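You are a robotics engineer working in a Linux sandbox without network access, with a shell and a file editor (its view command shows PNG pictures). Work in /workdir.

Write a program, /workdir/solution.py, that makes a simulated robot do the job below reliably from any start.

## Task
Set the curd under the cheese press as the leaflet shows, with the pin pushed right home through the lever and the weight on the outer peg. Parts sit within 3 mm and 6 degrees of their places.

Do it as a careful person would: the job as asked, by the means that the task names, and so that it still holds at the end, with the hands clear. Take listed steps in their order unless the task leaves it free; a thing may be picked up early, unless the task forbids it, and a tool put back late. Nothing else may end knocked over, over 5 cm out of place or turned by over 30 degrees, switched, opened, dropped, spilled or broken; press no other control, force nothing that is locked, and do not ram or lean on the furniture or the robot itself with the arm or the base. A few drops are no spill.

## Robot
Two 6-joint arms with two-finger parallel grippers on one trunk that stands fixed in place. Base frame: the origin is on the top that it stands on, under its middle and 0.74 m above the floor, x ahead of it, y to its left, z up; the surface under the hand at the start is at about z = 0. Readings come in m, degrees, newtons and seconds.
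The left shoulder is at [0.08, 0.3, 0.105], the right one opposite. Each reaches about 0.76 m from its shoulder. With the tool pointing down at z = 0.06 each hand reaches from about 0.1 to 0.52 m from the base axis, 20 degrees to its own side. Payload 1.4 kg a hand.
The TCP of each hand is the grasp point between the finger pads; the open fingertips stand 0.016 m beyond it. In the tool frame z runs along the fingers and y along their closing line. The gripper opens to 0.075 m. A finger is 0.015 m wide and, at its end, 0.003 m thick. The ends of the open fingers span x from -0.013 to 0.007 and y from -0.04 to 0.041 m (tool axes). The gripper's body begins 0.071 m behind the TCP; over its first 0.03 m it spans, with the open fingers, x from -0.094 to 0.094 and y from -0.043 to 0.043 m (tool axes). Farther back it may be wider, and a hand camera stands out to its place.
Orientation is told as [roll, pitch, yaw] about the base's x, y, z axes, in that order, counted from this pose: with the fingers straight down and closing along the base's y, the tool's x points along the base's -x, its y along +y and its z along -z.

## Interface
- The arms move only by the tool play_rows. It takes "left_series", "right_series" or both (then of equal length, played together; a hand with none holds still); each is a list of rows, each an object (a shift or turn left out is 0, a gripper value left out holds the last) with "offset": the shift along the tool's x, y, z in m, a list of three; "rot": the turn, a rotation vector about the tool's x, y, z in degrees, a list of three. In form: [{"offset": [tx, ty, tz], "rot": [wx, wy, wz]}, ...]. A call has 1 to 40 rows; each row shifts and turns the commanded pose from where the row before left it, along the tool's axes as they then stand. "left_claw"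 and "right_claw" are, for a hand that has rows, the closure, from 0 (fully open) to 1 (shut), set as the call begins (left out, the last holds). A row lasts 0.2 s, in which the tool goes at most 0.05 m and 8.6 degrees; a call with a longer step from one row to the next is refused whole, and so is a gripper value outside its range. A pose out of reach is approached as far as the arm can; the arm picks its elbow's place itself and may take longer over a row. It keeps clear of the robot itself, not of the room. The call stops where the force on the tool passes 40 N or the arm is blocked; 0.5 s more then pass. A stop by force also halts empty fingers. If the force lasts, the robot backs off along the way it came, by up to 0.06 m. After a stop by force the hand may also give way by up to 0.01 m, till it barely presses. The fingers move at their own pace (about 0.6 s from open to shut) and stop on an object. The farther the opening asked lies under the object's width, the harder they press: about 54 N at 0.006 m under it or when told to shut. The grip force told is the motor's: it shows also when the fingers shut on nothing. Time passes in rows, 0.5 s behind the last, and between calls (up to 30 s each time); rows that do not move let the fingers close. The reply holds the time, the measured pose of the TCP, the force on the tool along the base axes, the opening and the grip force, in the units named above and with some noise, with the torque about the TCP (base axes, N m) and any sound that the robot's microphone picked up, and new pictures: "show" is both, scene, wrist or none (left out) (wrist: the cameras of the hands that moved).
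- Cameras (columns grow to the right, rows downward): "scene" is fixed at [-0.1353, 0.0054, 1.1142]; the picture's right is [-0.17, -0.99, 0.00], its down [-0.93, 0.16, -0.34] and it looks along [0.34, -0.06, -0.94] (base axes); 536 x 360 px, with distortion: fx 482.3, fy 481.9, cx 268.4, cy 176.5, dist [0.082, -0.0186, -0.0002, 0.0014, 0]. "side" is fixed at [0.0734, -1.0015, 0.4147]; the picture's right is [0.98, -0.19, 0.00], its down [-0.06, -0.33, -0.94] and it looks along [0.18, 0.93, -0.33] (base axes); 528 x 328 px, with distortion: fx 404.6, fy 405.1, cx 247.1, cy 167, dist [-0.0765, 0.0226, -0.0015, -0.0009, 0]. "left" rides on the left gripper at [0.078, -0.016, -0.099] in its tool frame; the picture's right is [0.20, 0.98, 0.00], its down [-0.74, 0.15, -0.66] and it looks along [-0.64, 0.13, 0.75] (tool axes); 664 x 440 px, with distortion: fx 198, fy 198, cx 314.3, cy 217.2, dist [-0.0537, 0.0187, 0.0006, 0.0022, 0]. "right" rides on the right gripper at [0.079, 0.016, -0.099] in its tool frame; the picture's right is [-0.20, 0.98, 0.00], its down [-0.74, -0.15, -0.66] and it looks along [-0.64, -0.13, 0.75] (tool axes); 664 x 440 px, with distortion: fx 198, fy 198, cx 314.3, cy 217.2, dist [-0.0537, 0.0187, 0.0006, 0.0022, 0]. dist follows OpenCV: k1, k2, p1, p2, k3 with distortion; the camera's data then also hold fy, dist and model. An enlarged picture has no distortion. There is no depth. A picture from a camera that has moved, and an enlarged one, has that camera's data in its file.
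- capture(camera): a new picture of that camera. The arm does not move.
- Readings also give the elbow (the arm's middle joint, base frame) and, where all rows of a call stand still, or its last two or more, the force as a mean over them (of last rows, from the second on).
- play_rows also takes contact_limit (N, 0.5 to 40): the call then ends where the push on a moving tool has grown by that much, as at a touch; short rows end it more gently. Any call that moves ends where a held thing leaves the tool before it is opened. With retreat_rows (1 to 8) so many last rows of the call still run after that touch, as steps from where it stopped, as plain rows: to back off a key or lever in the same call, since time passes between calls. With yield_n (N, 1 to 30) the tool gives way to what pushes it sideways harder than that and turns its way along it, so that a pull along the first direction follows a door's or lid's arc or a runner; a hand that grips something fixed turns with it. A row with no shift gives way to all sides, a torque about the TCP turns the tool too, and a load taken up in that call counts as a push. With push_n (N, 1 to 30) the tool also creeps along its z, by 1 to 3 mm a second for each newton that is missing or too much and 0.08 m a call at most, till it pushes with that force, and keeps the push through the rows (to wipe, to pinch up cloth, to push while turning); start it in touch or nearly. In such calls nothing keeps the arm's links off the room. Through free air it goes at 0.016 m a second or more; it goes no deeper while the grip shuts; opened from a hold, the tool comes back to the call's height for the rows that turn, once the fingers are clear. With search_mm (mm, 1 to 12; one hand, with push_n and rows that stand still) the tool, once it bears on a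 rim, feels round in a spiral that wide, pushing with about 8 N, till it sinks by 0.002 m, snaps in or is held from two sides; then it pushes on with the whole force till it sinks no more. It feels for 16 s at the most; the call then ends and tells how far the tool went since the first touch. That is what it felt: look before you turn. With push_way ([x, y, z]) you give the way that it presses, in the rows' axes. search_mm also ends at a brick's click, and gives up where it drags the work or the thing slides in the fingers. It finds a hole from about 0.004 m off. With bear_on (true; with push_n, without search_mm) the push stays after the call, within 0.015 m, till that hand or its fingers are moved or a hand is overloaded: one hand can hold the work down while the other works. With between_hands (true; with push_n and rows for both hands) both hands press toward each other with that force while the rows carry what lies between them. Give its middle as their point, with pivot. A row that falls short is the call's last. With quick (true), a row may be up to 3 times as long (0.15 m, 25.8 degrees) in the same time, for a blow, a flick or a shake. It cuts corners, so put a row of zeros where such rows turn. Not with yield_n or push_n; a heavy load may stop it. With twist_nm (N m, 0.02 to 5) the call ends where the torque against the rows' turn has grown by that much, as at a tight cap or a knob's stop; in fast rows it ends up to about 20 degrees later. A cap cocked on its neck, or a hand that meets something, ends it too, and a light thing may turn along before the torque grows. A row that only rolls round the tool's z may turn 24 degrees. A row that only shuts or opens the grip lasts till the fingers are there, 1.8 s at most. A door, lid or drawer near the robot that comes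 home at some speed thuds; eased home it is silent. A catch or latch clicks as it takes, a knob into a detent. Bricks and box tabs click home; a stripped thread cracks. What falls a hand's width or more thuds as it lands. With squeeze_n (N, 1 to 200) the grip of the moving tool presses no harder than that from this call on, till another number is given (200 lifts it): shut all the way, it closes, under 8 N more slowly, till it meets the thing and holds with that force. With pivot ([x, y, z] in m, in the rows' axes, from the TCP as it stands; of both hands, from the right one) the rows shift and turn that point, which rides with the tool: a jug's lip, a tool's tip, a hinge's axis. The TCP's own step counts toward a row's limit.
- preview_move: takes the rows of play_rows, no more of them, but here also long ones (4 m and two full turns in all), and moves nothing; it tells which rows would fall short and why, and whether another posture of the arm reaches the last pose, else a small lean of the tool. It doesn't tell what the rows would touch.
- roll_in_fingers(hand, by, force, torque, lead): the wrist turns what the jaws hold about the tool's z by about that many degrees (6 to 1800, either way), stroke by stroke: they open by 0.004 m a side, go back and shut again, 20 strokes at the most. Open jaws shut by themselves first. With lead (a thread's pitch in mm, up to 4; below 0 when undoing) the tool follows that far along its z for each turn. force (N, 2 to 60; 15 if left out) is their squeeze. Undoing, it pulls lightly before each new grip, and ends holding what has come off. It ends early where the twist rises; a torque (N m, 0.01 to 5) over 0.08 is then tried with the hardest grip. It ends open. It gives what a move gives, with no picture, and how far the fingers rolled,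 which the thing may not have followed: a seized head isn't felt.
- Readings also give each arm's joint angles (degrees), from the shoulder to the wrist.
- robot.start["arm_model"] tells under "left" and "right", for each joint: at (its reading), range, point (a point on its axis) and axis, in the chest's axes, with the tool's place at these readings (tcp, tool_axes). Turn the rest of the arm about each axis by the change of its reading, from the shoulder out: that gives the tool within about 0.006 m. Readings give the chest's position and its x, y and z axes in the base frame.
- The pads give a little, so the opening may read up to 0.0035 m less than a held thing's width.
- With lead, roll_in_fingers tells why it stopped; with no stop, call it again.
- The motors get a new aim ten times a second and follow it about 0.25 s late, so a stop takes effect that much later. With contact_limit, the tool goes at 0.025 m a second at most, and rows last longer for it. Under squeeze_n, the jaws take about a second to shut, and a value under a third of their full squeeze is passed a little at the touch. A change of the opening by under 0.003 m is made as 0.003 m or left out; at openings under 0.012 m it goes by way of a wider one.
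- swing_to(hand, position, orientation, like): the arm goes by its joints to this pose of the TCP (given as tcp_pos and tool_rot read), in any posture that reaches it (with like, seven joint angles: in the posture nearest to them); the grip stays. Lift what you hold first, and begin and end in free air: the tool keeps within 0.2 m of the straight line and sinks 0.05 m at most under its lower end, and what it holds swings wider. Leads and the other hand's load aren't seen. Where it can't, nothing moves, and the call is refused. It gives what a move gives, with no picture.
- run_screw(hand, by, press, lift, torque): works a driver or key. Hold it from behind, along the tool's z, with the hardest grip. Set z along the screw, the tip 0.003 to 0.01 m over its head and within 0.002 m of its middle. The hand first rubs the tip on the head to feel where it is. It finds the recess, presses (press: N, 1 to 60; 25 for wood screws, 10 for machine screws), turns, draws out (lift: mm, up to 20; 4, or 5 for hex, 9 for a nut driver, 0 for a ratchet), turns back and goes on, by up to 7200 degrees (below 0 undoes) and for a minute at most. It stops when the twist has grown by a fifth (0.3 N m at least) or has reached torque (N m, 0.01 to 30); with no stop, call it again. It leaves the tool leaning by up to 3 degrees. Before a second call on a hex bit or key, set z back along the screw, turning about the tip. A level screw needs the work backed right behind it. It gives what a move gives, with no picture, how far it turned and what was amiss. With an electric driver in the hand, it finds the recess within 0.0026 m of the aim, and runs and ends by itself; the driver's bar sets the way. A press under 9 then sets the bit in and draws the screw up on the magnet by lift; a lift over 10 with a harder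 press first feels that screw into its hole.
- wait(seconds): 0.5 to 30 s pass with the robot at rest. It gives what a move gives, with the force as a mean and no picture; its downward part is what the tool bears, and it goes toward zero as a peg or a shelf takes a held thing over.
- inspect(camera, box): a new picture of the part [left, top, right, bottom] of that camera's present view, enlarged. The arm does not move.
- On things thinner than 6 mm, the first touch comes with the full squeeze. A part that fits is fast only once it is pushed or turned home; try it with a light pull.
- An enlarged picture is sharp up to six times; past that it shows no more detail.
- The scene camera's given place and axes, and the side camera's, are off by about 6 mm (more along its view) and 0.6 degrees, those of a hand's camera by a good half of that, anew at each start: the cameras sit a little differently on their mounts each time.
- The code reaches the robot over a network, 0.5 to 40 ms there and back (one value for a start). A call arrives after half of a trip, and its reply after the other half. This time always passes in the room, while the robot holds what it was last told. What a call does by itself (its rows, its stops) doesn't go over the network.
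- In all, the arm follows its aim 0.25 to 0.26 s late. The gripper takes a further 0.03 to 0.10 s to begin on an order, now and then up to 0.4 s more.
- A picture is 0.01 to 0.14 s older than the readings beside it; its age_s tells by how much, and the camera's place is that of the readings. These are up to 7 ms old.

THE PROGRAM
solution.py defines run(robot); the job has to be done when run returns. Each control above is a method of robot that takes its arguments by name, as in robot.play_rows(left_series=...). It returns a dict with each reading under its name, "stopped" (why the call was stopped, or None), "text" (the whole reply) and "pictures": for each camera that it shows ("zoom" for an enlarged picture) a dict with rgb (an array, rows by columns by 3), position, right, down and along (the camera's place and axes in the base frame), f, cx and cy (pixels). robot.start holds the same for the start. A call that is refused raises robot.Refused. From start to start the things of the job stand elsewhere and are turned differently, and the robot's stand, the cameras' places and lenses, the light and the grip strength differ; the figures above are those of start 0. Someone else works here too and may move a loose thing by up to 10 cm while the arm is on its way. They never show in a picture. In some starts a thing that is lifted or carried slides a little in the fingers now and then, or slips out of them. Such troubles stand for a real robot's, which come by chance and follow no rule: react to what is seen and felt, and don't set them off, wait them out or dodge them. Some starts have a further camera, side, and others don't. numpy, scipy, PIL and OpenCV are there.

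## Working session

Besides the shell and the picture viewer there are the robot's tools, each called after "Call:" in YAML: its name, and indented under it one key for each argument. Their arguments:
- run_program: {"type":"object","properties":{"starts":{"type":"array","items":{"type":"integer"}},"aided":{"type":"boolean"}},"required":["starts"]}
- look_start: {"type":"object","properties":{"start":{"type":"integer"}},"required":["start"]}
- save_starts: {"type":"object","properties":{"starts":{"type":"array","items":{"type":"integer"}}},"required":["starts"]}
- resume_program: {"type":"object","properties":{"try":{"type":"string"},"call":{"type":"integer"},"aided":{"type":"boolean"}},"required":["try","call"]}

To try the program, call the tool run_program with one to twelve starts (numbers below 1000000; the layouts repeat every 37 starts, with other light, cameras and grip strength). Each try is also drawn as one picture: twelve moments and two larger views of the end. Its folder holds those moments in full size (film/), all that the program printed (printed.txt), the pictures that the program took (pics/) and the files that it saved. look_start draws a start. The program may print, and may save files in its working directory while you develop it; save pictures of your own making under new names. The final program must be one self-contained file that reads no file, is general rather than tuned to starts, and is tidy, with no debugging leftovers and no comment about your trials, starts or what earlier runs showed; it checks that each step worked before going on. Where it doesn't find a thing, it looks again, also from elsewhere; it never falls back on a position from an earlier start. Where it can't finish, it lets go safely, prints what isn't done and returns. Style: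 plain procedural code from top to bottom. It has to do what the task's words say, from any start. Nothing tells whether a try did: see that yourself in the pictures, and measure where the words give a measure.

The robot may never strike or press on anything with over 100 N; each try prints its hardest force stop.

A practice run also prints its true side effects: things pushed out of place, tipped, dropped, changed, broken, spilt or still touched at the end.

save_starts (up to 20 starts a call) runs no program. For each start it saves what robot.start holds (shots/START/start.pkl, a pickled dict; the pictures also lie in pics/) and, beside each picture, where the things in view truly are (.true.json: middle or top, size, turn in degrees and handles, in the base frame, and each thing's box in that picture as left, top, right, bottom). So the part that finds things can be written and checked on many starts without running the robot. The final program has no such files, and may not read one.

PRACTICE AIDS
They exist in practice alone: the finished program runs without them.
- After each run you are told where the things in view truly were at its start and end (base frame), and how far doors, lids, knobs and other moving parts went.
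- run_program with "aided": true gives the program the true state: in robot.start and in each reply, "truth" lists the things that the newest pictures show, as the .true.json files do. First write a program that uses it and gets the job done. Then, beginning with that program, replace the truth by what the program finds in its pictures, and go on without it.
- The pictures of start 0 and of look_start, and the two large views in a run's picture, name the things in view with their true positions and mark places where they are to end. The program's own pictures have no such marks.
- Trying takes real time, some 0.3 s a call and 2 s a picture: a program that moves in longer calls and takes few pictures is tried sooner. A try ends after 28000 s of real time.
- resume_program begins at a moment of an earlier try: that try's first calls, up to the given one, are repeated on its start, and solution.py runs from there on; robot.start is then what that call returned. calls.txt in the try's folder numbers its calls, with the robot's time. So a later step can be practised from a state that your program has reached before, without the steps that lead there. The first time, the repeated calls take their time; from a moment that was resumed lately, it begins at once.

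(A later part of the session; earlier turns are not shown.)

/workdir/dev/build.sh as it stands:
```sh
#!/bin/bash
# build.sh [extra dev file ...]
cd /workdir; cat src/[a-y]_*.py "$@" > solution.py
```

View /workdir/runs/065_start251/film.png

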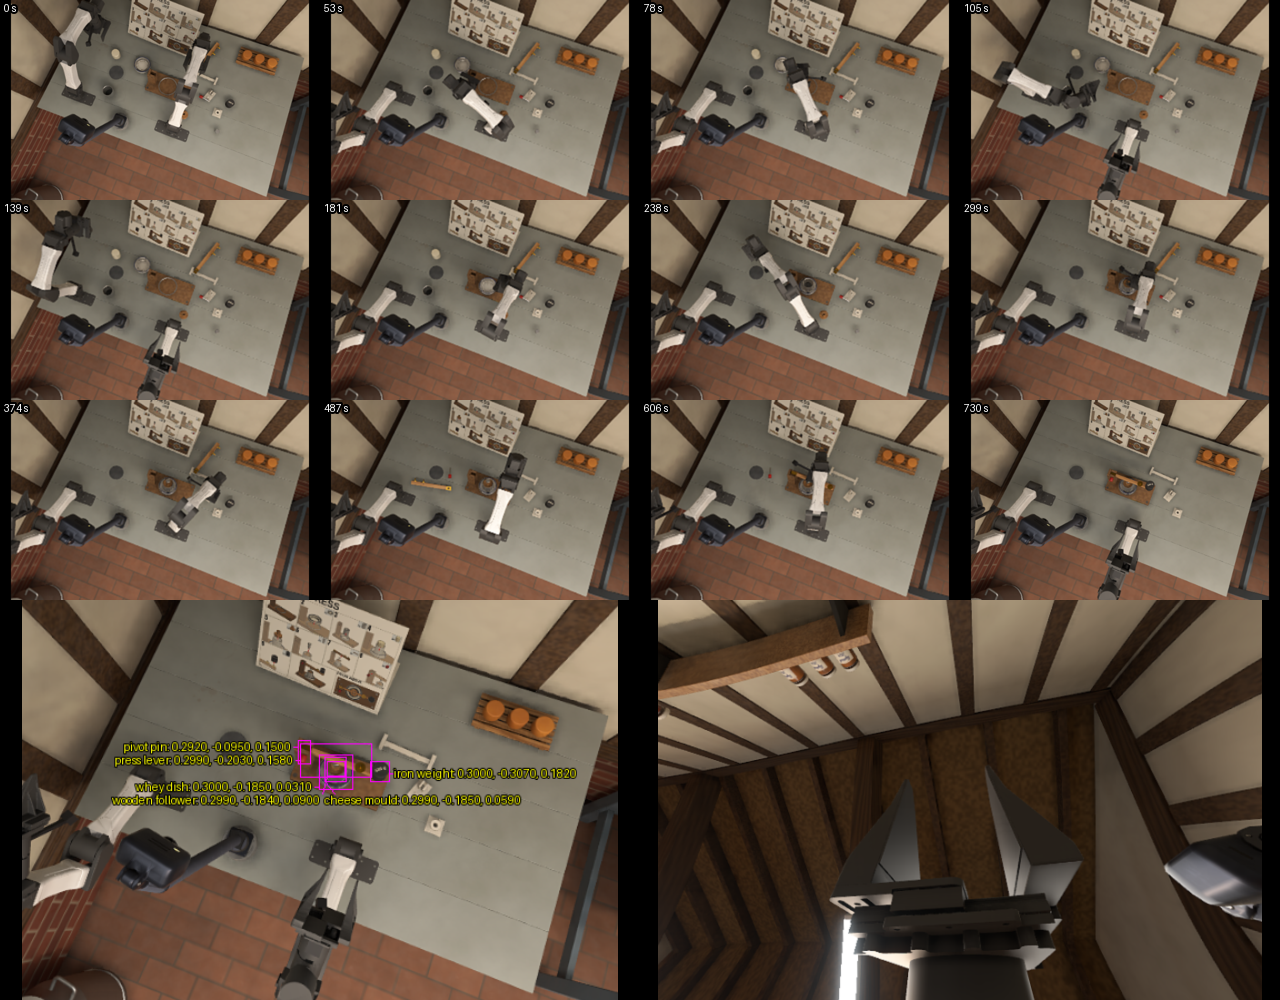

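```bash
cd /workdir; sed -n 150,260p src/h_hand.py; grep -n "other way\|check_ends" src/*.py
```

```text
    return worth, frame


# What tells the ends of a part apart: the weight's label, the mould's holes.
# Given are circles round its axis, the way they face, and the cosine of the greatest slant at which they show.
MARKS = {"weight": ([(radius, 0, 45) for radius in (9, 11, 13, 15)], Z, 0.15),
         "mould": ([(30.1, 0, height) for height in (11.2, 22.6, 34, 45.4, 56.8)], X, 0.35)}


def marks_shown(view, name, frame, others):
    """How much more than a plain surface the picture varies where a part's marks should show."""
    spins, eye = frame @ turn(2, np.arange(360) * DEG), view["at"][:3, 3]
    circles, normal, least = MARKS[name]
    points, normals = carry(spins, np.array(circles) * MM), spins[:, None, :3, :3] @ normal
    pixel, facing = pixels(view, points), (unit(eye - points) * normals).sum(-1)
    fine, coarse = [uniform_filter1d(sample(view["tone"], pixel)[..., 0], size, axis=0, mode="wrap") for size in (3, 21)]
    free = in_sight(eye, (points + MM * normals).reshape(-1, 3), others + view["hiders"], -2 * MM).reshape(facing.shape)
    beyond_plain = np.clip(5 * (facing - least), 0, 1) * abs(fine - coarse) - np.clip(5 * (facing - 0.35), 0, 1) * 0.024
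    return (free * in_picture(view, pixel) * beyond_plain).mean()


def check_ends(cell, arm, name, view):
    """Make sure that a part whose outline is the same at both ends is not taken for the wrong way round."""
    frame, middle, others = cell["things"][name], BODIES[name]["middle"], visible_others(cell, arm, name)
    other_way = frame @ shift(middle) @ DOWN @ shift(-middle)
    say("ends", name, round(marks_shown(view, name, frame, others), 4), round(marks_shown(view, name, other_way, others), 4))  #dbg
    if marks_shown(view, name, other_way, others) > marks_shown(view, name, frame, others) + (0.004 if on_side(frame) else 0.012):
        cell["things"][name] = tidy_pose(name, other_way)
        raise Trouble(f"the {name} lies the other way round")


def note_empty(cell, name):
    """Remember that a part is not where it was thought to be."""
    cell["empty"].setdefault(name, []).append((cell["things"][name] @ BODIES[name]["solids"][0]["at"])[:3, 3])


def forget(cell, name):
    cell["lost at"] = middle_of(name, cell["things"].pop(name)) * (1, 1, 0)


def look_again(cell, arm, name):
    """Update a loose part's pose with the hand's camera, looking round about if it has been moved. Tells if it was still there."""
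    frame, enough = cell["things"][name], credible(cell, name)
    middle = middle_of(name, frame)
    view = hand_view(cell, arm, surroundings(name, frame, 0.02))
    worth, found, _ = refit(view, name, frame, visible_others(cell, arm, name))
    say("look", name, round(worth, 2), np.round(gap_between(frame, found) * UNITS, 1), np.round(carry(found, [BODIES[name]["middle"]])[0] * 1000, 1))  #dbg
    snap("look_" + name, view, {name: found})  #dbg
    rival, elsewhere = 0, None
    if worth < BEYOND_DOUBT:
        rival, elsewhere = search_near(cell, arm, name, middle * (1, 1, 0), 0.1 + BODIES[name]["size"])
    close_by = rival > enough and np.linalg.norm(middle_of(name, elsewhere) - middle) < 0.03
    if worth < enough and not close_by:
        note_empty(cell, name)
        if rival < credible(cell, name):
            forget(cell, name)
            raise Trouble(f"the {name} is not where it was")
    there = worth >= enough and (rival < worth + 0.05 or (rival < SURE and not close_by))
    cell["things"][name], cell["sure"] = tidy_pose(name, found if there else elsewhere), worth > SURE
    if there and cell["sure"] and name in MARKS:
        check_ends(cell, arm, name, view)
    return there


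def look_around(cell, name):
    """Search for a part with the hands' cameras, beginning where the scene camera does not see the table."""
    places = np.pad(within_reach(work_places(cell, 0.02)), ((0, 0), (0, 1)), constant_values=0.015)
    hiders = robot_solids(cell) + thing_solids(cell)
    view = make_view(cell["robot"].start["pictures"]["scene"], cell["scene"], [])
    wanted = np.where(in_sight(cell["scene"][:3, 3], places, hiders) & in_picture(view, pixels(view, places)), 1.0, 5.0)
    wanted *= np.min([distance_to(solid, places) for solid in hiders], axis=0) > 0
    wanted *= 1 + 20 * np.exp(-(np.linalg.norm(places - cell["lost at"], axis=1) / 0.15) ** 2)
    near = np.linalg.norm(places[::3, None] - places, axis=2) < 0.15
    found = 0, None
    for _ in range(20):
        best = (near @ wanted).argmax()
        point = places[3 * best] * (1, 1, 0)
        arm = min(ready_arms(cell), key=lambda arm: abs(np.linalg.norm(point - SHOULDER[arm["hand"]]) - 0.33))
        make_way(cell, arm)
        options = lookouts(cell, arm, point, 0.22, 0.38)
        wanted[near[best]] *= 0.3
        if len(options):
            travel(cell, arm, options[0])
            found = max(found, search_near(cell, arm, name, point, 0.17), key=lambda find: find[0])
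            if found[0] > credible(cell, name):
                break
            wanted[near[best] & in_sight((tool_pose(arm) @ camera_mount(arm))[:3, 3], places, thing_solids(cell) + TRUNK)] *= 0.1
    if found[0] < credible(cell, name):  # with nothing better in sight, doubtful finds get another chance
        cell["empty"][name] = []
    if found[0] < FOUND:
        raise Trouble(f"the {name} is nowhere to be seen")
    cell["things"][name] = tidy_pose(name, found[1])


def fit_held(view, shape, start, pads, others, doubt):
    """Fit a held part, which can slide and swing about the pads. Gives how well it fits, and its pose."""
    frame, _, share = fit_pose(shape, start, view, others, (start, spread_at(start, pads, doubt)), (3, 2, 1.5, 1, 0.7, 0.5))
    colours, shown = colour_match(view, shape, frame, others)
    return share * min(1, 0.5 + colours) * min(1, 0.4 + 1.5 * shown), frame


def measure_grip(cell, arm):
    """Find how the held part sits in the fingers, where it may have slid or swung. Tells if it was made out."""
    name, tool = arm["held"], tool_pose(arm)
    if not holding(arm):
        raise Trouble(f"the {name} is no longer held as it should be")
    if by_corners(name, arm["width"]) and arm["gap"] < 22.3 * MM:  # it has rolled flat between the pads
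        arm.update(grip=arm["grip"] @ turn(0, -np.arctan(arm["grip"][1, 1] / arm["grip"][1, 2])), width=22 * MM)
    shape, guess, others = BODIES[name], tool @ arm["grip"], thing_solids(cell)
    if name == "curd":
        shape = squeezed_curd(arm["grip"][1, :3], (arm["gap"] + 0.8 * MM) / arm["width"])
src/h_hand.py:171:def check_ends(cell, arm, name, view):
src/h_hand.py:178:        raise Trouble(f"the {name} lies the other way round")
src/h_hand.py:210:        check_ends(cell, arm, name, view)
```

```bash
cd /workdir; cat src/j_steps.py
```

```text
# ---------------------------------------------------------------- the steps

MOST_ATTEMPTS = 14


def approach(cell, arm, name, spot):
    """Bring the open hand close over a part, looking at it on the way. Gives the tool pose for taking it."""
    set_fingers(cell, arm, min(arm["gap"], opening(PARTS[name]["holds"][1][0])))
    if name == "lever" or (name in MARKS and on_side(cell["things"][name])):
        for posture in viewpoints(cell, arm, name, cell["things"][name]):
            travel(cell, arm, posture)
            if look_again(cell, arm, name):
                break
    for looks in range(8):
        there = looks > 0 and look_again(cell, arm, name)
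        route, arm["width"] = plan_take(cell, arm, name, spot, looks)
        close = route[0] @ shift(-0.035 * Z)
        if there and miss(tool_pose(arm), close) < 10 * MM:
            set_fingers(cell, arm, opening(arm["width"]))
            settle(cell, arm, close, 0.8 * MM)
            return route[0]
        if there and miss(tool_pose(arm), route[-1]) < 20 * MM:
            set_fingers(cell, arm, opening(arm["width"]))
            settle(cell, arm, close, 2 * MM)
        else:
            travel(cell, arm, posture_for(arm, route[-1]))
            set_fingers(cell, arm, opening(arm["width"]))
    raise Trouble(f"the {name} is never where it is expected")


def roll_upright(cell, arm):
    """Roll the held lever upright while the table bears it. Gives the tool's pose for that."""
    frame = tool_pose(arm) @ arm["grip"]
    for share in np.linspace(0, 1, 7) if on_side(frame) else []:
        glide(cell, arm, shift(1.5 * MM * Z) @ stood_up(frame, share) @ inverse(arm["grip"]), contact_limit=20)
        say("roll", np.round(gap_between(tool_pose(arm) @ arm["grip"], stood_up(frame, share)) * UNITS, 1), arm["force"])  #dbg
    return stood_up(frame) @ inverse(arm["grip"])


def take(cell, arm, name, spot):
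    make_way(cell, arm)
    checkpoint(cell, name)  #dbg
    tool = approach(cell, arm, name, spot)
    if feel_to(cell, arm, tool, 14, 0.005) < 4 * MM:
        set_fingers(cell, arm, 0, PARTS[name]["squeeze"])
    say("closed", name, arm["gap"], np.round(gap_between(tool_pose(arm), tool) * UNITS, 1))  #dbg
    if not holding(arm):
        set_fingers(cell, arm, opening(arm["width"]))
        withdraw(cell, arm)
        if not cell["sure"]:
            note_empty(cell, name)
            forget(cell, name)
        raise Trouble(f"the fingers did not close on the {name} as they should")
    # The pads draw the part into their plane; within that plane it stays where it lay.
    off_plan = twist(untwist(inverse(tool_pose(arm) @ PADS) @ tool @ PADS) * (1, 0, 1, 0, 1, 0))
    arm.update(held=name, grip=PADS @ off_plan @ inverse(tool @ PADS) @ cell["things"].pop(name), load=PARTS[name]["mass"])
    cell["doubted"], cell["empty"][name] = None, []
    if by_peg(name, arm["width"]):
        tool = roll_upright(cell, arm)
    expect_free(cell, glide(cell, arm, shift(0.04 * Z) @ tool, 0.008))
    check_grip(cell, arm)


def check_grip(cell, arm):
    if not measure_grip(cell, arm):
        raise Trouble(f"the {arm['held']} is not in the fingers as it should be")


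def least_turn(name, frame, grip, tool):
    """The tool pose that gives a part this pose, but for its spin, with the least turn from the given one."""
    tools = frame @ turn(2, np.arange(0, 0.1 if name == "lever" else 360, 0.25) * DEG) @ grip
    return tools[(tools[:, :3, :3] * tool[:3, :3]).sum((1, 2)).argmax()]


def has_shifted(arm, grip):
    return miss(inverse(arm["grip"]), inverse(grip)) > 12 * MM


def let_go(cell, arm):
    cell["things"][arm["held"]] = tool_pose(arm) @ arm["grip"]
    set_fingers(cell, arm, opening(arm["width"]))
    arm.update(held=None, load=0)
    withdraw(cell, arm)


def carry_to_spot(cell, arm, wanted):
    """Bring the held part over the wanted spot if that can be, else over the best other one.

    Gives that spot, and the angle by which the table will have to swing the part in the fingers.
    """
    name, frame, hanging = arm["held"], tool_pose(arm) @ arm["grip"], DOWN @ arm["grip"]
    options = [] if wanted is None else [(3, wanted)]
    for bonus, lies in ((0, steady_lies(name)), (-3, side_lies(name, hanging)), (-10, lying(name, hanging, spins=ANY_WAY))):
        options += [(bonus, spot) for spot in free_spots(cell, name, lies, frame[:3, 3])[:40]] if lies else []
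    swings = span(30, 15) * DEG
    rated = [on_table_ratings(cell, arm, name, spot, *held_grips(arm, swings)) for _, spot in options]
    ratings, routes = [np.concatenate(column) for column in zip(*rated)]
    bonuses = np.concatenate([bonus - 2 * np.linalg.norm(spot[:3, 3] - frame[:3, 3]) - 12 * abs(swings) for bonus, spot in options])
    best = best_agreed(cell, arm, ratings + bonuses[:, None], routes)
    if best is None:
        raise Trouble(f"there is no place to put the {name} down")
    travel(cell, arm, posture_for(arm, above_table(arm, arm["aim"], 0.035)))
    return options[best[0] // len(swings)][1], swings[best[0] % len(swings)]


def above_table(arm, tool, height):
    return shift((height - carry(tool @ arm["grip"], BODIES[arm["held"]]["skin"])[:, 2].min()) * Z) @ tool


def set_down(cell, arm, spot):
    for _ in range(3):
        grip = arm["grip"]
        spot, swing = carry_to_spot(cell, arm, spot)
        measure_grip(cell, arm)
        if not has_shifted(arm, grip):
            break
    tool = least_turn(arm["held"], spot, inverse(arm["grip"]) @ swung(swing), arm["aim"])
    settle(cell, arm, above_table(arm, tool, 0.012), 1.5 * MM)
    feel_to(cell, arm, shift(-0.5 * MM * Z) @ tool, 8)
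    arm["grip"] = swung(-swing) @ arm["grip"]
    let_go(cell, arm)
    cell["relays"] += 1


def carry_to_seat(cell, arm, name):
    """Bring the held part before its seat, making sure on the way that it has not shifted in the fingers. Gives the way in."""
    for _ in range(4):
        ratings, routes = seat_ratings(cell, arm, name, *held_grips(arm))
        grip, best = arm["grip"], best_agreed(cell, arm, ratings, routes)
        if best is None:
            break
        travel(cell, arm, posture_for(arm, routes[best][-2]))
        check_grip(cell, arm)
        if not has_shifted(arm, grip):
            hover = backed_out(name, seat_of(cell, name), PARTS[name]["entry"] + HOVER)[best[1]]
            expect_free(cell, glide(cell, arm, least_turn(name, hover, inverse(arm["grip"]), arm["aim"])))
            return best[1]
    raise Trouble(f"the {name} cannot be put in as it is held")


def slide_in(cell, arm, name, seat, way, aside):
    """Line the held part up with its seat and slide it in, watching it in the fingers. Tells if it got there; if not, it is drawn back."""
    entry, out, grip = PARTS[name]["entry"], way_out(name, seat), inverse(arm["grip"])
    sight = seat[:3, 3] + entry * out - (tool_pose(arm) @ camera_mount(arm))[:3, 3]
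    seat = shift(aside * (seat[:3, 1] if name == "lever" else unit(sight - out * (sight @ out)))) @ seat
    # The lever comes down clear of the fork's back wall, and is pressed up to that wall at the bottom.
    clear, seat = [shift(step * seat[:3, 0] * (name == "lever")) @ seat for step in (4 * MM, -2.5 * MM)]
    stops = {"lever": [(clear, entry - 11 * MM)], "pin": [(clear, entry - 18 * MM)]}.get(name, [])
    stops.append((seat, held_back(name, grip[None])[0]))

    def tool_at(frame, stretch):
        return least_turn(name, backed_out(name, frame, stretch)[way], grip, arm["aim"])

    settle(cell, arm, tool_at(clear, entry + 4 * MM), 0.5 * MM)
    inside = False
    try:
        if name == "lever":  # should its nose bear on a cheek of the fork, a sweep to both sides lets it drop in
            for sweep in (0, 4, -4, 0):
                glide(cell, arm, tool_at(clear @ shift(sweep * MM * Y), entry - 5 * MM), 0.003)
        for frame, stretch in stops:
            if name == "lever" and frame is seat:
                feel_to(cell, arm, tool_at(clear, 3 * MM), 12)
                glide(cell, arm, tool_at(seat, 3 * MM), 0.002, contact_limit=12)
            feel_to(cell, arm, tool_at(frame, stretch), 20 if name == "pin" else 12)
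            measure_grip(cell, arm)
            height, beside, tilt = seat_error(name, backed_out(name, frame, stretch)[way], tool_pose(arm) @ arm["grip"])
            say("inside", name, np.round([height * 1000, beside * 1000, tilt / DEG], 1))  #dbg
            inside = height < {"curd": 9, "pin": 12}.get(name, 4.5) * MM and beside < 8 * MM and tilt < 8 * DEG
            if not inside:
                break
    finally:
        if not inside:
            glide(cell, arm, tool_at(clear, entry + HOVER), 0.008)
    return inside


def load_lever(cell, arm, seat):
    """With the weight on its peg, swing the lever into line with the press, and go down with it until it bears the weight."""
    for share in (-0.4, -0.3, 0, 0.5, 1):
        glide(cell, arm, least_turn("weight", seat @ twist(share * SAG), inverse(arm["grip"]), arm["aim"]), 0.002, contact_limit=12)
        say("load", np.round(untwist(inverse(seat) @ tool_pose(arm) @ arm["grip"]) * UNITS, 1), arm["force"])  #dbg


def centre_up(cell, arm, offset):
    """Use the play in the stack's joints to bring the held part over the middle of the press."""
    axis = (offset @ cell["things"]["press"])[:3, 3]
    if arm["held"] == "follower":  # it draws the curd along, which has more play
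        axis = axis + 0.55 * (axis - middle_of("curd", offset @ cell["things"]["curd"]))
    for _ in range(3):
        aside = (axis - middle_of(arm["held"], tool_pose(arm) @ arm["grip"])) * (1, 1, 0)
        say("centre", np.round(aside * 1000, 1), arm["force"])  #dbg
        if np.linalg.norm(aside) < 0.7 * MM:
            break
        glide(cell, arm, shift(unit(aside) * min(np.linalg.norm(aside), 2 * MM)) @ tool_pose(arm), 0.001, contact_limit=8)
    say("centred", np.round((axis - middle_of(arm["held"], tool_pose(arm) @ arm["grip"])) * 1000, 1)[:2], arm["force"])  #dbg


def put_in(cell, arm, name):
    """Carry the held part to its seat, line it up by sight, slide it in and let go."""
    way, grip = carry_to_seat(cell, arm, name), arm["grip"]
    for aside in (0, 0, 2.5, -2.5, 0, 5, -5):
        offset, doubt = press_offset(cell, arm)
        seat = sight_host(cell, arm, PARTS[name]["host"], offset, doubt) @ PARTS[name]["seat"]
        check_grip(cell, arm)
        if has_shifted(arm, grip):
            way, grip = carry_to_seat(cell, arm, name), arm["grip"]
        elif slide_in(cell, arm, name, seat, way, aside * MM):
            if name == "weight":
                load_lever(cell, arm, offset @ seat_of(cell, name))
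            elif name not in ("lever", "pin"):
                centre_up(cell, arm, offset)
            return let_go(cell, arm)
    cell["upset"] = True
    raise Trouble(f"the {name} does not go in")


def push_pin(cell, arm, force):
    """Push the pin's head up to the post with the shut fingertips."""
    seat = seat_of(cell, "pin")
    out, tools = way_out("pin", seat), seat @ SPINS["pin"] @ PUSHES[:, None]
    back = seat_error("pin", seat, cell["things"]["pin"])[0] + 0.02
    routes = np.stack([shift(out * step) @ tools for step in (-0.005, back / 2, back)], 2)
    ratings = rate_routes(cell, arm, "pin", routes, tools[..., 2, 2] < 0.3, np.zeros(len(tools))) - 3 * miss(tools, tool_pose(arm))
    set_fingers(cell, arm, 0)
    best = best_agreed(cell, arm, ratings, routes)
    if best is None:
        raise Trouble("the pin's head is out of reach")
    travel(cell, arm, posture_for(arm, routes[best][-1]))
    tool = press_offset(cell, arm)[0] @ tools[best]
    settle(cell, arm, shift(out * (back - 0.008)) @ tool, MM)
    glide(cell, arm, shift(-0.018 * out) @ tool, 0.002, contact_limit=force)
    say("push", np.round(gap_between(tool_pose(arm), tool) * UNITS, 1), arm["force"])  #dbg
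    glide(cell, arm, shift(out * 0.03) @ tool, 0.008)
    cell["things"]["pin"] = seat


def is_seated(cell, arm, name):
    """Look whether a part sits in its place."""
    sight_placed(cell, arm, name)
    if name not in cell["things"]:
        return False
    height, beside, tilt = seat_error(name, seat_of(cell, name), cell["things"][name])
    say("seated", name, np.round([height * 1000, beside * 1000, tilt / DEG], 1))  #dbg
    highest = height + tilt * (0 if name in ("curd", "pin") else min(BODIES[name]["size"], 0.05))
    return height > -8 * MM and highest < (1.4 if name == "pin" else 3.5) * MM and beside < 4 * MM and tilt < 8 * DEG


def review(cell, arm):
    """Look at the topmost fitted part, from a second side if need be; while it is amiss, take it off the list."""
    while cell["fitted"]:
        name = cell["fitted"][-1]
        seat = seat_of(cell, name)
        for posture in viewpoints(cell, arm, name, seat):
            travel(cell, arm, posture)
            if is_seated(cell, arm, name):
                if name == "lever":  # the fork and the rod hold it more closely than one view can tell
                    cell["things"][name] = seat
                return
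        cell["doubted"] = cell["fitted"].pop()
        cell["lost at"] = seat[:3, 3] * (1, 1, 0)


def pin_in_hole(cell):
    height, beside, tilt = seat_error("pin", seat_of(cell, "pin"), cell["things"]["pin"])
    return height < 0.04 and beside < 6 * MM and tilt < 12 * DEG


def clear_for_lever(cell):
    """Move the pin or the weight aside if the fitted lever would be in the way of taking it. Tells if one was moved."""
    later = dict(cell, things=dict(cell["things"], lever=seat_of(cell, "lever")),
                 walls=cell["walls"] + placed(BODIES["lever"]["solids"], cell["things"]["lever"]))
    for name in ("pin", "weight"):
        if name in cell["things"] and cell["relays"] < 3:
            arm, spot = choose_move(cell, name, later)
            if spot is not None:
                take(cell, arm, name, spot)
                set_down(cell, arm, spot)
                return True
    return False


def next_part(cell):
    return next((name for name in PARTS if name not in cell["fitted"]), None)


def next_step(cell):
    """Bring the next part to its seat, or a part to where it can be better taken from."""
    name = next_part(cell)
    say("=====", name)  #dbg
    if name not in cell["things"]:
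        survey(cell)
    if name not in cell["things"]:
        look_around(cell, name)
    if name == "lever" and clear_for_lever(cell):
        return
    if name == "pin" and pin_in_hole(cell):
        arm = min(ready_arms(cell), key=parked)
        push_pin(cell, arm, 35)
    else:
        arm, spot = choose_move(cell, name, cell)
        if arm is None:
            forget(cell, name)
            look_around(cell, name)
            raise Trouble(f"the {name} cannot be taken as it lies")
        take(cell, arm, name, spot)
        if spot is not None:
            return set_down(cell, arm, spot)
        put_in(cell, arm, name)
        if name == "pin":
            push_pin(cell, arm, 20)
    cell["fitted"].append(name)
    cell["upset"] = True
    review(cell, arm)
    cell["upset"] = False
    if name not in cell["fitted"]:
        raise Trouble(f"the {name} does not sit right")
    cell["relays"] = 0


def recover(cell):
    """After a trouble: empty the hands, and check the press if it may have been disturbed or a lost part may be in its seat."""
    for arm in cell["arms"].values():
        name = arm["held"]
        if name:
            set_fingers(cell, arm, 0, PARTS[name]["squeeze"])
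        if name and holding(arm):
            set_down(cell, arm, None)
        elif name:
            arm.update(held=None, load=0)
            cell.update({"upset": True, "lost at": tool_pose(arm)[:3, 3] * (1, 1, 0)})
            if name == next_part(cell) and miss(tool_pose(arm) @ arm["grip"] @ SPINS[name], seat_of(cell, name)).min() < 0.15:
                cell["doubted"] = name
    if cell["doubted"] and cell["doubted"] == next_part(cell) and cell["doubted"] not in cell["things"]:
        cell["fitted"].append(cell["doubted"])
        cell["upset"] = True
    if cell["upset"] and ready_arms(cell):
        arm = min(ready_arms(cell), key=parked)
        make_way(cell, arm)
        review(cell, arm)
    cell["upset"] = False


def set_up(robot):
    arms = {hand: dict(hand=hand, errors=USUAL_ERRORS, calibrated=False, sightings=[], tones=[], held=None, load=0, aim=None, shunned=[])
            for hand in HANDS}
    cell = {"robot": robot, "arms": arms, "scene": camera_pose(robot.start["pictures"]["scene"]), "dice": np.random.default_rng(0),
            "things": {}, "walls": [], "fitted": [], "last seen": {}, "empty": {}, "lost at": 0.3 * X, "doubted": None,
            "sure": True, "relays": 0, "upset": False}
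    note_readings(cell, robot.start)
    for arm in arms.values():
        play_joints(cell, arm, [lift_toward_ready(arm["q"], 1), READY])
    return cell


def get_bearings(cell):
    """Find the things and calibrate the arms, as far as that is not yet done."""
    if "press" not in cell["things"]:
        survey(cell)
    for arm in reversed(cell["arms"].values()):
        if not arm["sightings"]:
            make_way(cell, arm)
            calibrate(cell, arm)


def note_trouble(cell, trouble):
    """Tell of a trouble, and make the poses that led to it less attractive."""
    say("TROUBLE", trouble, "" if isinstance(trouble, Trouble) else __import__("traceback").format_exc())  #dbg
    print("Trouble:", trouble)
    for arm in cell["arms"].values():
        if arm["aim"] is not None:
            arm["shunned"].append((arm["aim"], 25 * MM, 0.7))
        arm["aim"] = None


def finish(cell):
    """Let go of whatever is still held, as low as it goes, and take the hands clear."""
    for arm in cell["arms"].values():
        try:
            if arm["held"]:
                feel_to(cell, arm, shift(-tool_pose(arm)[2, 3] * Z) @ tool_pose(arm), 14)
                let_go(cell, arm)
            park(cell, arm)
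        except (Trouble, ValueError, cell["robot"].Refused) as trouble:
            note_trouble(cell, trouble)


def run(robot):
    cell = set_up(robot) if not RESUME else resume(robot)
    cell["robot"] = Counted(robot) if not RESUME else cell["robot"]  #dbg
    attempts = [0] * (len(PARTS) + 1)
    while attempts[len(cell["fitted"])] < MOST_ATTEMPTS + 3:
        attempts[len(cell["fitted"])] += 1
        try:
            recover(cell)
            if next_part(cell) is None or max(attempts) > MOST_ATTEMPTS:
                break
            get_bearings(cell)
            next_step(cell)
        except (Trouble, ValueError, robot.Refused) as trouble:
            note_trouble(cell, trouble)
    checked = cell["fitted"][:-1] if cell["upset"] else cell["fitted"]
    missing = [name for name in PARTS if name not in checked]
    finish(cell)
    say("END", cell["fitted"])  #dbg
    print("Not done: " + ", ".join(missing) if missing else "The curd is under the press.")
```

```bash
cd /workdir; grep -n -i "mould" src/a_core.py src/b_shapes.py src/c_vision.py src/f_search.py src/g_survey.py src/i_plan.py src/h_hand.py; cat dev/x_drop.py; cat dev/go.sh
```

```text
src/a_core.py:1:"""Assemble the lever cheese press: dish, mould, curd, follower, push rod, lever, pin, weight.
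src/b_shapes.py:207:    "mould": body([turned_edges([(27, 0), (30.1, 0), (30.1, 70), (28.6, 70), (27, 68.5), (27, 0), (30.1, 0)])],
src/f_search.py:19:USUAL_LIES = {name: lying(name) for name in ("dish", "mould", "follower", "rod", "weight", "slate")}
src/f_search.py:28:    "mould": lying("mould", turn(1, 90 * DEG), spins=ANY_WAY[:9]),
src/f_search.py:38:                for name, most in dict(dish=50, mould=90, curd=90, follower=180, rod=180, pin=150, weight=180).items()}
src/g_survey.py:3:SEARCH_ORDER = ("leaflet", "cheeses", "dish", "curd", "lever", "follower", "pin", "slate", "weight", "mould",
src/g_survey.py:103:        if "mould" in cell["things"] and "mould" not in cell["fitted"]:  # its many edges give false finds within it
src/g_survey.py:104:            places = places[np.linalg.norm(places - middle_of("mould", cell["things"]["mould"])[:2], axis=1) > 0.036]
src/i_plan.py:19:    "mould": part("dish", shift(3.7 * MM * Z), 19, 25, 0.1, hold(0, 60, (0, 0, 52), 12), hold(-0.15, 60, (0, 0, 59), 7),
src/i_plan.py:21:    "curd": part("mould", np.eye(4), 70, 4, 0.1, hold(0, 50.4, (0, 0, 41), 6), hold(-2, 48, (0, 0, 24), 4, BY_ENDS)),
src/i_plan.py:22:    "follower": part("mould", shift(48 * MM * Z), 22, 30, 0.03, hold(0, 24, (0, 0, 29), 7), hold(-0.1, 24, (0, 0, 31), 4),
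src/i_plan.py:152:    """How far above its seat the curd is let go, as the fingers do not fit into the mould."""
src/h_hand.py:153:# What tells the ends of a part apart: the weight's label, the mould's holes.
src/h_hand.py:156:         "mould": ([(30.1, 0, height) for height in (11.2, 22.6, 34, 45.4, 56.8)], X, 0.35)}
src/h_hand.py:338:def fit_in_mould(view, seat, others):
src/h_hand.py:339:    """Fit the curd within the little play that the mould leaves it. Gives its pose and the share of its edges found."""
src/h_hand.py:352:        found, share = fit_in_mould(view, frame, others)
_travel = travel
_carry_to_seat = carry_to_seat
DROP = {}
def carry_to_seat(cell, arm, name):
    if not DROP:
        rng = np.random.default_rng(int(abs(cell["things"]["press"][:3, 3].sum()) * 1e7) % 100000)
        DROP.update(rng=rng, todo=list(rng.choice(list(PARTS), 3, replace=False)))
        say("DROPS", DROP["todo"])
    DROP["now"] = name in DROP["todo"]
    try:
        return _carry_to_seat(cell, arm, name)
    finally:
        DROP["now"] = False
def travel(cell, arm, goal):
    if not DROP.get("now"):
        return _travel(cell, arm, goal)
    DROP["now"] = False
    DROP["todo"].remove(arm["held"])
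    corners = np.vstack([arm["q"], find_path(cell, arm, goal)])
    fine = np.vstack([np.linspace(a, b, 30)[1:] for a, b in zip(corners, corners[1:])])
    pos = true_frames(arm, fine)[-1][:, :3, 3]
    left = DROP["rng"].uniform(0.0, 0.11)
    k = max(1, np.argmax(np.linalg.norm(pos - pos[-1], axis=1) <= left))
    play_joints(cell, arm, list(corners[1:1 + k // 29]) + [fine[k]], 0.025)
    say("DROP", arm["held"], round(left * 1000), np.round(middle_of(arm["held"], inverse(cell["things"]["press"]) @ tool_pose(arm) @ arm["grip"]) * 1000))
    set_fingers(cell, arm, opening(arm["width"]) + 0.004)
    cell["robot"].wait(seconds=1)
    expect_free(cell, "forced drop")
#!/bin/bash
# go.sh [resume pattern]
cd /workdir; dev/build.sh; echo "RESUME='$1'" >> solution.py; python -c "import ast;ast.parse(open('solution.py').read())"; python -m pyflakes solution.py 2>/dev/null
```

```bash
cd /workdir; sed -e 's/todo=list(rng.choice(list(PARTS), 3, replace=False))/todo=["mould", "weight"]/' -e 's/uniform(0.0, 0.11)/uniform(0.10, 0.25)/' dev/x_drop.py > dev/x_drop2.py; dev/build.sh dev/x_drop2.py; echo "RESUME=''" >> solution.py; python -c "import ast;ast.parse(open('solution.py').read())"; df -h /workdir | tail -1; du -sh runs
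```

```text
/dev/vda        252G   15G   67G  19% /
14G	runs
```

Call:
run_program:
  starts: [251,244,245,246,247,248,249,250]
  aided: true

```text
start 251: the program ran to its end; ended at 599 s after 334 calls; force stops 2, the hardest at 52 N; side effects: cheese mould is still touched; picture: runs/066_start251/film.png
truly, at the start (base frame, m): whey dish middle [0.376, 0.011, 0.011], turned -79.0 degrees; cheese mould middle [0.138, 0.129, 0.035], turned 136.0 degrees; cheese curd middle [0.38, 0.188, 0.024], turned -33.0 degrees; wooden follower middle [0.173, -0.333, 0.018], turned -25.0 degrees; push rod middle [0.145, -0.542, 0.022], turned 128.0 degrees; press lever middle [0.555, -0.353, 0.015], turned -17.0 degrees; pivot pin middle [0.31, -0.417, 0.01], turned 170.0 degrees; iron weight middle [0.33, -0.563, 0.023], turned -95.0 degrees; lever rest middle [0.442, -0.366, 0.007], turned -94.0 degrees; pin rest middle [0.34, -0.439, 0.014], turned -110.0 degrees; curd slate middle [0.275, 0.145, 0.004], turned -90.0 degrees; rod rest middle [0.255, -0.515, 0.01], turned -90.0 degrees; leaflet middle [0.634, -0.035, 0.133], turned -93.0 degrees; ripening cheese middle [0.65, -0.565, 0.034], turned -90.0 degrees; ripening cheese middle [0.65, -0.64, 0.034], turned -90.0 degrees; ripening slats middle [0.65, -0.64, 0.007], turned -90.0 degrees
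truly, at the end (base frame, m): whey dish middle [0.299, -0.185, 0.031], turned -141.0 degrees; cheese mould middle [0.05, -0.16, 0.03], turned 99.0 degrees; cheese curd middle [0.38, 0.188, 0.024], turned -33.0 degrees; wooden follower middle [0.173, -0.333, 0.018], turned -25.0 degrees; push rod middle [0.145, -0.542, 0.022], turned 128.0 degrees; press lever middle [0.555, -0.353, 0.015], turned -17.0 degrees; pivot pin middle [0.31, -0.417, 0.01], turned 170.0 degrees; iron weight middle [0.33, -0.563, 0.023], turned -95.0 degrees
Trouble: forced drop
Trouble: the mould lies the other way round
Trouble: the fingers did not close on the mould as they should
Trouble: the fingers did not close on the mould as they should
Trouble: stopped in row 1 (right hand): the force on the tool passed its limit at 52 N (the readings are from after the stop) (hand on the robot's body); the commanded pose is now the measured one
Trouble: the fingers did not close on the mould as they should
Trouble: the fingers did not close on the mould as they should
Trouble: the mould lies the other way round
Trouble: the mould lies the other way round
Trouble: stopped in row 1 (right hand): the force on the tool passed its limit at 44 N (the readings are from after the stop) (hand on the robot's body); the commanded pose is now the measured one
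Trouble: the fingers did not close on the mould as they should
Trouble: the fingers did not close on the mould as they should
Trouble: the mould lies the other way round
Trouble: the mould lies the other way round
Not done: mould, curd, follower, rod, lever, pin, weight

start 244: the program ran to its end; ended at 742 s after 555 calls; force stops 0; side effects: none; picture: runs/066_start244/film.png
truly, at the start (base frame, m): whey dish middle [0.417, 0.623, 0.011], turned 7.0 degrees; cheese mould middle [0.442, 0.25, 0.035], turned -27.0 degrees; cheese curd middle [0.078, 0.482, 0.024], turned 98.0 degrees; wooden follower middle [0.167, 0.14, 0.018], turned -97.0 degrees; push rod middle [0.179, 0.059, 0.022], turned 30.0 degrees; press lever middle [0.554, 0.001, 0.021], turned -72.0 degrees; pivot pin middle [0.292, 0.141, 0.01], turned 63.0 degrees; iron weight middle [0.331, -0.063, 0.023], turned -115.0 degrees; pin rest middle [0.35, 0.075, 0.014], turned -90.0 degrees; leaflet middle [0.611, 0.451, 0.133], turned -87.0 degrees; ripening cheese middle [0.655, -0.235, 0.034], turned -93.0 degrees; ripening cheese middle [0.659, -0.16, 0.034], turned -93.0 degrees; ripening slats middle [0.659, -0.16, 0.007], turned -93.0 degrees; lever rest middle [0.445, 0.0, 0.007], turned -90.0 degrees; rod rest middle [0.255, -0.015, 0.01], turned -90.0 degrees; ripening cheese middle [0.663, -0.085, 0.034], turned -93.0 degrees
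truly, at the end (base frame, m): whey dish middle [0.3, 0.316, 0.031], turned 46.0 degrees; cheese mould middle [0.299, 0.316, 0.059], turned 76.0 degrees; cheese curd middle [0.3, 0.317, 0.048], turned 99.0 degrees; wooden follower middle [0.299, 0.316, 0.09], turned -34.0 degrees; push rod middle [0.3, 0.316, 0.116], turned 105.0 degrees; press lever middle [0.3, 0.297, 0.158], turned -90.0 degrees; pivot pin middle [0.293, 0.405, 0.15], turned -90.0 degrees; iron weight middle [0.301, 0.194, 0.182], turned -90.0 degrees
Trouble: forced drop
Trouble: the mould lies the other way round
Trouble: forced drop
The curd is under the press.

start 245: the program ran to its end; ended at 1153 s after 792 calls; force stops 0; side effects: none; picture: runs/066_start245/film.png
truly, at the start (base frame, m): whey dish middle [0.258, 0.105, 0.011], turned -36.0 degrees; cheese mould middle [0.471, 0.092, 0.035], turned 128.0 degrees; cheese curd middle [0.238, 0.237, 0.031], turned -27.0 degrees; wooden follower middle [0.445, -0.163, 0.018], turned 150.0 degrees; push rod middle [0.164, -0.059, 0.022], turned 46.0 degrees; press lever middle [0.45, -0.408, 0.035], turned -101.0 degrees; pivot pin middle [0.234, -0.339, 0.01], turned -75.0 degrees; iron weight middle [0.337, -0.411, 0.023], turned 89.0 degrees; pin rest middle [0.3, -0.325, 0.014], turned -82.0 degrees; lever rest middle [0.45, -0.41, 0.007], turned -101.0 degrees; curd slate middle [0.251, 0.267, 0.004], turned -54.0 degrees; rod rest middle [0.255, -0.415, 0.01], turned -90.0 degrees; leaflet middle [0.639, -0.11, 0.133], turned -91.0 degrees; ripening cheese middle [0.65, -0.465, 0.034], turned -90.0 degrees; ripening cheese middle [0.65, -0.54, 0.034], turned -90.0 degrees; ripening slats middle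 [0.65, -0.54, 0.007], turned -90.0 degrees
truly, at the end (base frame, m): whey dish middle [0.3, -0.084, 0.031], turned 42.0 degrees; cheese mould middle [0.3, -0.083, 0.059], turned -19.0 degrees; cheese curd middle [0.301, -0.083, 0.048], turned -55.0 degrees; wooden follower middle [0.301, -0.082, 0.09], turned -149.0 degrees; push rod middle [0.301, -0.083, 0.116], turned 31.0 degrees; press lever middle [0.301, -0.103, 0.158], turned -90.0 degrees; pivot pin middle [0.292, 0.005, 0.15], turned -90.0 degrees; iron weight middle [0.301, -0.207, 0.182], turned -2.0 degrees
Trouble: forced drop
Trouble: stopped in row 6 (left hand): the held thing left the tool; the commanded pose is now the measured one
Trouble: the mould cannot be taken as planned
Trouble: the mould lies the other way round
Trouble: the mould lies the other way round
Trouble: the mould lies the other way round
Trouble: the mould lies the other way round
Trouble: forced drop
Trouble: the weight does not go in
Trouble: stopped in row 10 (right hand): the held thing left the tool; the commanded pose is now the measured one
The curd is under the press.

start 246: the program ran to its end; ended at 710 s after 521 calls; force stops 0; side effects: none; picture: runs/066_start246/film.png
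truly, at the start (base frame, m): whey dish middle [0.427, 0.191, 0.011], turned -61.0 degrees; cheese mould middle [0.136, -0.13, 0.035], turned -164.0 degrees; cheese curd middle [0.162, 0.241, 0.029], turned -152.0 degrees; wooden follower middle [0.468, -0.171, 0.018], turned 175.0 degrees; push rod middle [0.187, -0.472, 0.022], turned 110.0 degrees; press lever middle [0.504, -0.417, 0.021], turned -109.0 degrees; pivot pin middle [0.373, -0.246, 0.01], turned 109.0 degrees; iron weight middle [0.335, -0.4, 0.023], turned 18.0 degrees; pin rest middle [0.35, -0.325, 0.014], turned -90.0 degrees; lever rest middle [0.454, -0.42, 0.007], turned -100.0 degrees; rod rest middle [0.255, -0.415, 0.01], turned -90.0 degrees; curd slate middle [0.217, 0.234, 0.004], turned -69.0 degrees; ripening cheese middle [0.65, -0.465, 0.034], turned -90.0 degrees; leaflet middle [0.643, -0.035, 0.133], turned -93.0 degrees; ripening cheese middle [0.65, -0.54, 0.034], turned -90.0 degrees; ripening slats middle [0.65, -0.54, 0.007], turned -90.0 degrees
truly, at the end (base frame, m): whey dish middle [0.299, -0.085, 0.031], turned -67.0 degrees; cheese mould middle [0.299, -0.085, 0.059], turned -143.0 degrees; cheese curd middle [0.3, -0.084, 0.048], turned 128.0 degrees; wooden follower middle [0.3, -0.086, 0.09], turned -122.0 degrees; push rod middle [0.3, -0.086, 0.116], turned -174.0 degrees; press lever middle [0.3, -0.103, 0.158], turned -90.0 degrees; pivot pin middle [0.292, 0.005, 0.15], turned -90.0 degrees; iron weight middle [0.3, -0.205, 0.183], turned 146.0 degrees
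Trouble: forced drop
Trouble: forced drop
The curd is under the press.

start 247: the program ran to its end; ended at 683 s after 504 calls; force stops 0; side effects: none; picture: runs/066_start247/film.png
truly, at the start (base frame, m): whey dish middle [0.137, 0.126, 0.011], turned -113.0 degrees; cheese mould middle [0.449, 0.046, 0.035], turned 61.0 degrees; cheese curd middle [0.409, 0.266, 0.028], turned 179.0 degrees; wooden follower middle [0.204, -0.169, 0.018], turned 10.0 degrees; push rod middle [0.339, -0.21, 0.022], turned -144.0 degrees; press lever middle [0.499, -0.367, 0.014], turned -120.0 degrees; pivot pin middle [0.395, -0.134, 0.01], turned -1.0 degrees; iron weight middle [0.363, -0.406, 0.023], turned 176.0 degrees; lever rest middle [0.436, -0.302, 0.007], turned -89.0 degrees; curd slate middle [0.4, 0.204, 0.004], turned -125.0 degrees; pin rest middle [0.45, -0.161, 0.014], turned -120.0 degrees; rod rest middle [0.255, -0.315, 0.01], turned -90.0 degrees; ripening cheese middle [0.65, -0.365, 0.034], turned -90.0 degrees; ripening cheese middle [0.65, -0.44, 0.034], turned -90.0 degrees; ripening slats middle [0.65, -0.44, 0.007], turned -90.0 degrees; leaflet middle [0.637, 0.073, 0.133], turned -95.0 degrees
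truly, at the end (base frame, m): whey dish middle [0.301, 0.016, 0.031], turned -114.0 degrees; cheese mould middle [0.3, 0.015, 0.059], turned 169.0 degrees; cheese curd middle [0.3, 0.015, 0.048], turned 146.0 degrees; wooden follower middle [0.299, 0.015, 0.09], turned 10.0 degrees; push rod middle [0.299, 0.015, 0.116], turned -99.0 degrees; press lever middle [0.3, -0.003, 0.158], turned -90.0 degrees; pivot pin middle [0.292, 0.105, 0.15], turned -89.0 degrees; iron weight middle [0.3, -0.107, 0.182], turned -154.0 degrees
Trouble: forced drop
Trouble: the mould lies the other way round
Trouble: forced drop
The curd is under the press.

start 248: the program ran to its end; ended at 839 s after 559 calls; force stops 0; side effects: none; picture: runs/066_start248/film.png
truly, at the start (base frame, m): whey dish middle [0.421, 0.019, 0.011], turned 4.0 degrees; cheese mould middle [0.203, 0.015, 0.035], turned -81.0 degrees; cheese curd middle [0.229, 0.165, 0.028], turned -8.0 degrees; wooden follower middle [0.138, -0.446, 0.018], turned -101.0 degrees; push rod middle [0.264, -0.349, 0.022], turned -150.0 degrees; press lever middle [0.446, -0.283, 0.021], turned 96.0 degrees; pivot pin middle [0.371, -0.343, 0.01], turned 114.0 degrees; iron weight middle [0.341, -0.515, 0.023], turned -164.0 degrees; pin rest middle [0.35, -0.425, 0.014], turned -90.0 degrees; curd slate middle [0.29, 0.167, 0.004], turned -106.0 degrees; lever rest middle [0.445, -0.5, 0.007], turned -90.0 degrees; rod rest middle [0.255, -0.515, 0.01], turned -90.0 degrees; leaflet middle [0.627, -0.055, 0.133], turned -84.0 degrees; ripening cheese middle [0.65, -0.565, 0.034], turned -90.0 degrees; ripening cheese middle [0.65, -0.64, 0.034], turned -90.0 degrees; ripening slats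 middle [0.65, -0.64, 0.007], turned -90.0 degrees
truly, at the end (base frame, m): whey dish middle [0.3, -0.184, 0.031], turned 34.0 degrees; cheese mould middle [0.3, -0.185, 0.059], turned -160.0 degrees; cheese curd middle [0.3, -0.183, 0.048], turned -2.0 degrees; wooden follower middle [0.299, -0.185, 0.09], turned 80.0 degrees; push rod middle [0.299, -0.185, 0.116], turned -60.0 degrees; press lever middle [0.3, -0.203, 0.158], turned -90.0 degrees; pivot pin middle [0.293, -0.095, 0.15], turned -90.0 degrees; iron weight middle [0.3, -0.306, 0.182], turned -69.0 degrees
Trouble: forced drop
Trouble: forced drop
The curd is under the press.

start 249: the program ran to its end; ended at 995 s after 625 calls; force stops 0; side effects: cheese pin rest was pushed out of place; picture: runs/066_start249/film.png
truly, at the start (base frame, m): whey dish middle [0.408, 0.259, 0.011], turned -16.0 degrees; cheese mould middle [0.154, 0.216, 0.035], turned -162.0 degrees; cheese curd middle [0.275, 0.197, 0.024], turned 92.0 degrees; wooden follower middle [0.424, 0.059, 0.018], turned 110.0 degrees; push rod middle [0.204, -0.217, 0.022], turned -37.0 degrees; press lever middle [0.498, -0.314, 0.035], turned -60.0 degrees; pivot pin middle [0.381, -0.304, 0.01], turned -65.0 degrees; iron weight middle [0.243, -0.432, 0.023], turned -117.0 degrees; pin rest middle [0.35, -0.225, 0.014], turned -90.0 degrees; lever rest middle [0.499, -0.316, 0.007], turned -60.0 degrees; curd slate middle [0.275, 0.345, 0.004], turned -90.0 degrees; rod rest middle [0.255, -0.315, 0.01], turned -90.0 degrees; ripening cheese middle [0.65, -0.365, 0.034], turned -90.0 degrees; ripening cheese middle [0.65, -0.44, 0.034], turned -90.0 degrees; leaflet middle [0.646, 0.097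, 0.133], turned -87.0 degrees; ripening slats middle [0.65, -0.44, 0.007], turned -90.0 degrees
truly, at the end (base frame, m): whey dish middle [0.299, 0.016, 0.031], turned -62.0 degrees; cheese mould middle [0.3, 0.016, 0.059], turned -71.0 degrees; cheese curd middle [0.299, 0.016, 0.048], turned -164.0 degrees; wooden follower middle [0.301, 0.015, 0.09], turned -132.0 degrees; push rod middle [0.3, 0.015, 0.116], turned -8.0 degrees; press lever middle [0.3, -0.003, 0.158], turned -90.0 degrees; pivot pin middle [0.292, 0.105, 0.15], turned -90.0 degrees; iron weight middle [0.301, -0.106, 0.182], turned 89.0 degrees
Trouble: forced drop
Trouble: the mould lies the other way round
Trouble: the mould lies the other way round
Trouble: the mould lies the other way round
Trouble: the mould cannot be taken as planned
Trouble: the mould lies the other way round
Trouble: the mould lies the other way round
Trouble: forced drop
The curd is under the press.

start 250: the program ran to its end; ended at 728 s after 237 calls; force stops 0; side effects: none; picture: runs/066_start250/film.png
truly, at the start (base frame, m): whey dish middle [0.427, 0.168, 0.011], turned 39.0 degrees; cheese mould middle [0.24, 0.224, 0.035], turned 23.0 degrees; cheese curd middle [0.058, 0.143, 0.024], turned -53.0 degrees; wooden follower middle [0.479, -0.164, 0.018], turned -81.0 degrees; push rod middle [0.172, -0.111, 0.022], turned 142.0 degrees; press lever middle [0.516, -0.343, 0.014], turned -75.0 degrees; pivot pin middle [0.329, -0.165, 0.01], turned -135.0 degrees; iron weight middle [0.337, -0.338, 0.023], turned -93.0 degrees; pin rest middle [0.35, -0.225, 0.014], turned -90.0 degrees; lever rest middle [0.449, -0.368, 0.007], turned -60.0 degrees; curd slate middle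 [0.275, 0.345, 0.004], turned -90.0 degrees; rod rest middle [0.255, -0.315, 0.01], turned -90.0 degrees; ripening cheese middle [0.65, -0.365, 0.034], turned -90.0 degrees; ripening cheese middle [0.65, -0.44, 0.034], turned -90.0 degrees; ripening slats middle [0.65, -0.44, 0.007], turned -90.0 degrees; ripening cheese middle [0.65, -0.515, 0.034], turned -90.0 degrees
truly, at the end (base frame, m): whey dish middle [0.3, 0.016, 0.031], turned -66.0 degrees; cheese mould middle [0.123, 0.197, 0.03], turned 154.0 degrees; cheese curd middle [0.11, 0.071, 0.024], turned -56.0 degrees; wooden follower middle [0.479, -0.164, 0.018], turned -81.0 degrees; push rod middle [0.172, -0.111, 0.022], turned 142.0 degrees; press lever middle [0.516, -0.343, 0.014], turned -75.0 degrees; pivot pin middle [0.329, -0.165, 0.01], turned -135.0 degrees; iron weight middle [0.337, -0.338, 0.023], turned -93.0 degrees
Trouble: forced drop
Trouble: the mould lies the other way round
Trouble: the mould cannot be taken as planned
Trouble: the mould cannot be taken as planned
Trouble: the mould lies the other way round
Trouble: the mould cannot be taken as planned
Trouble: the mould cannot be taken as planned
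Trouble: the mould cannot be taken as it lies
Trouble: the mould lies the other way round
Trouble: the mould cannot be taken as planned
Trouble: the mould cannot be taken as it lies
Trouble: the mould lies the other way round
Trouble: the mould cannot be taken as planned
Trouble: the mould cannot be taken as it lies
Not done: mould, curd, follower, rod, lever, pin, weight
```

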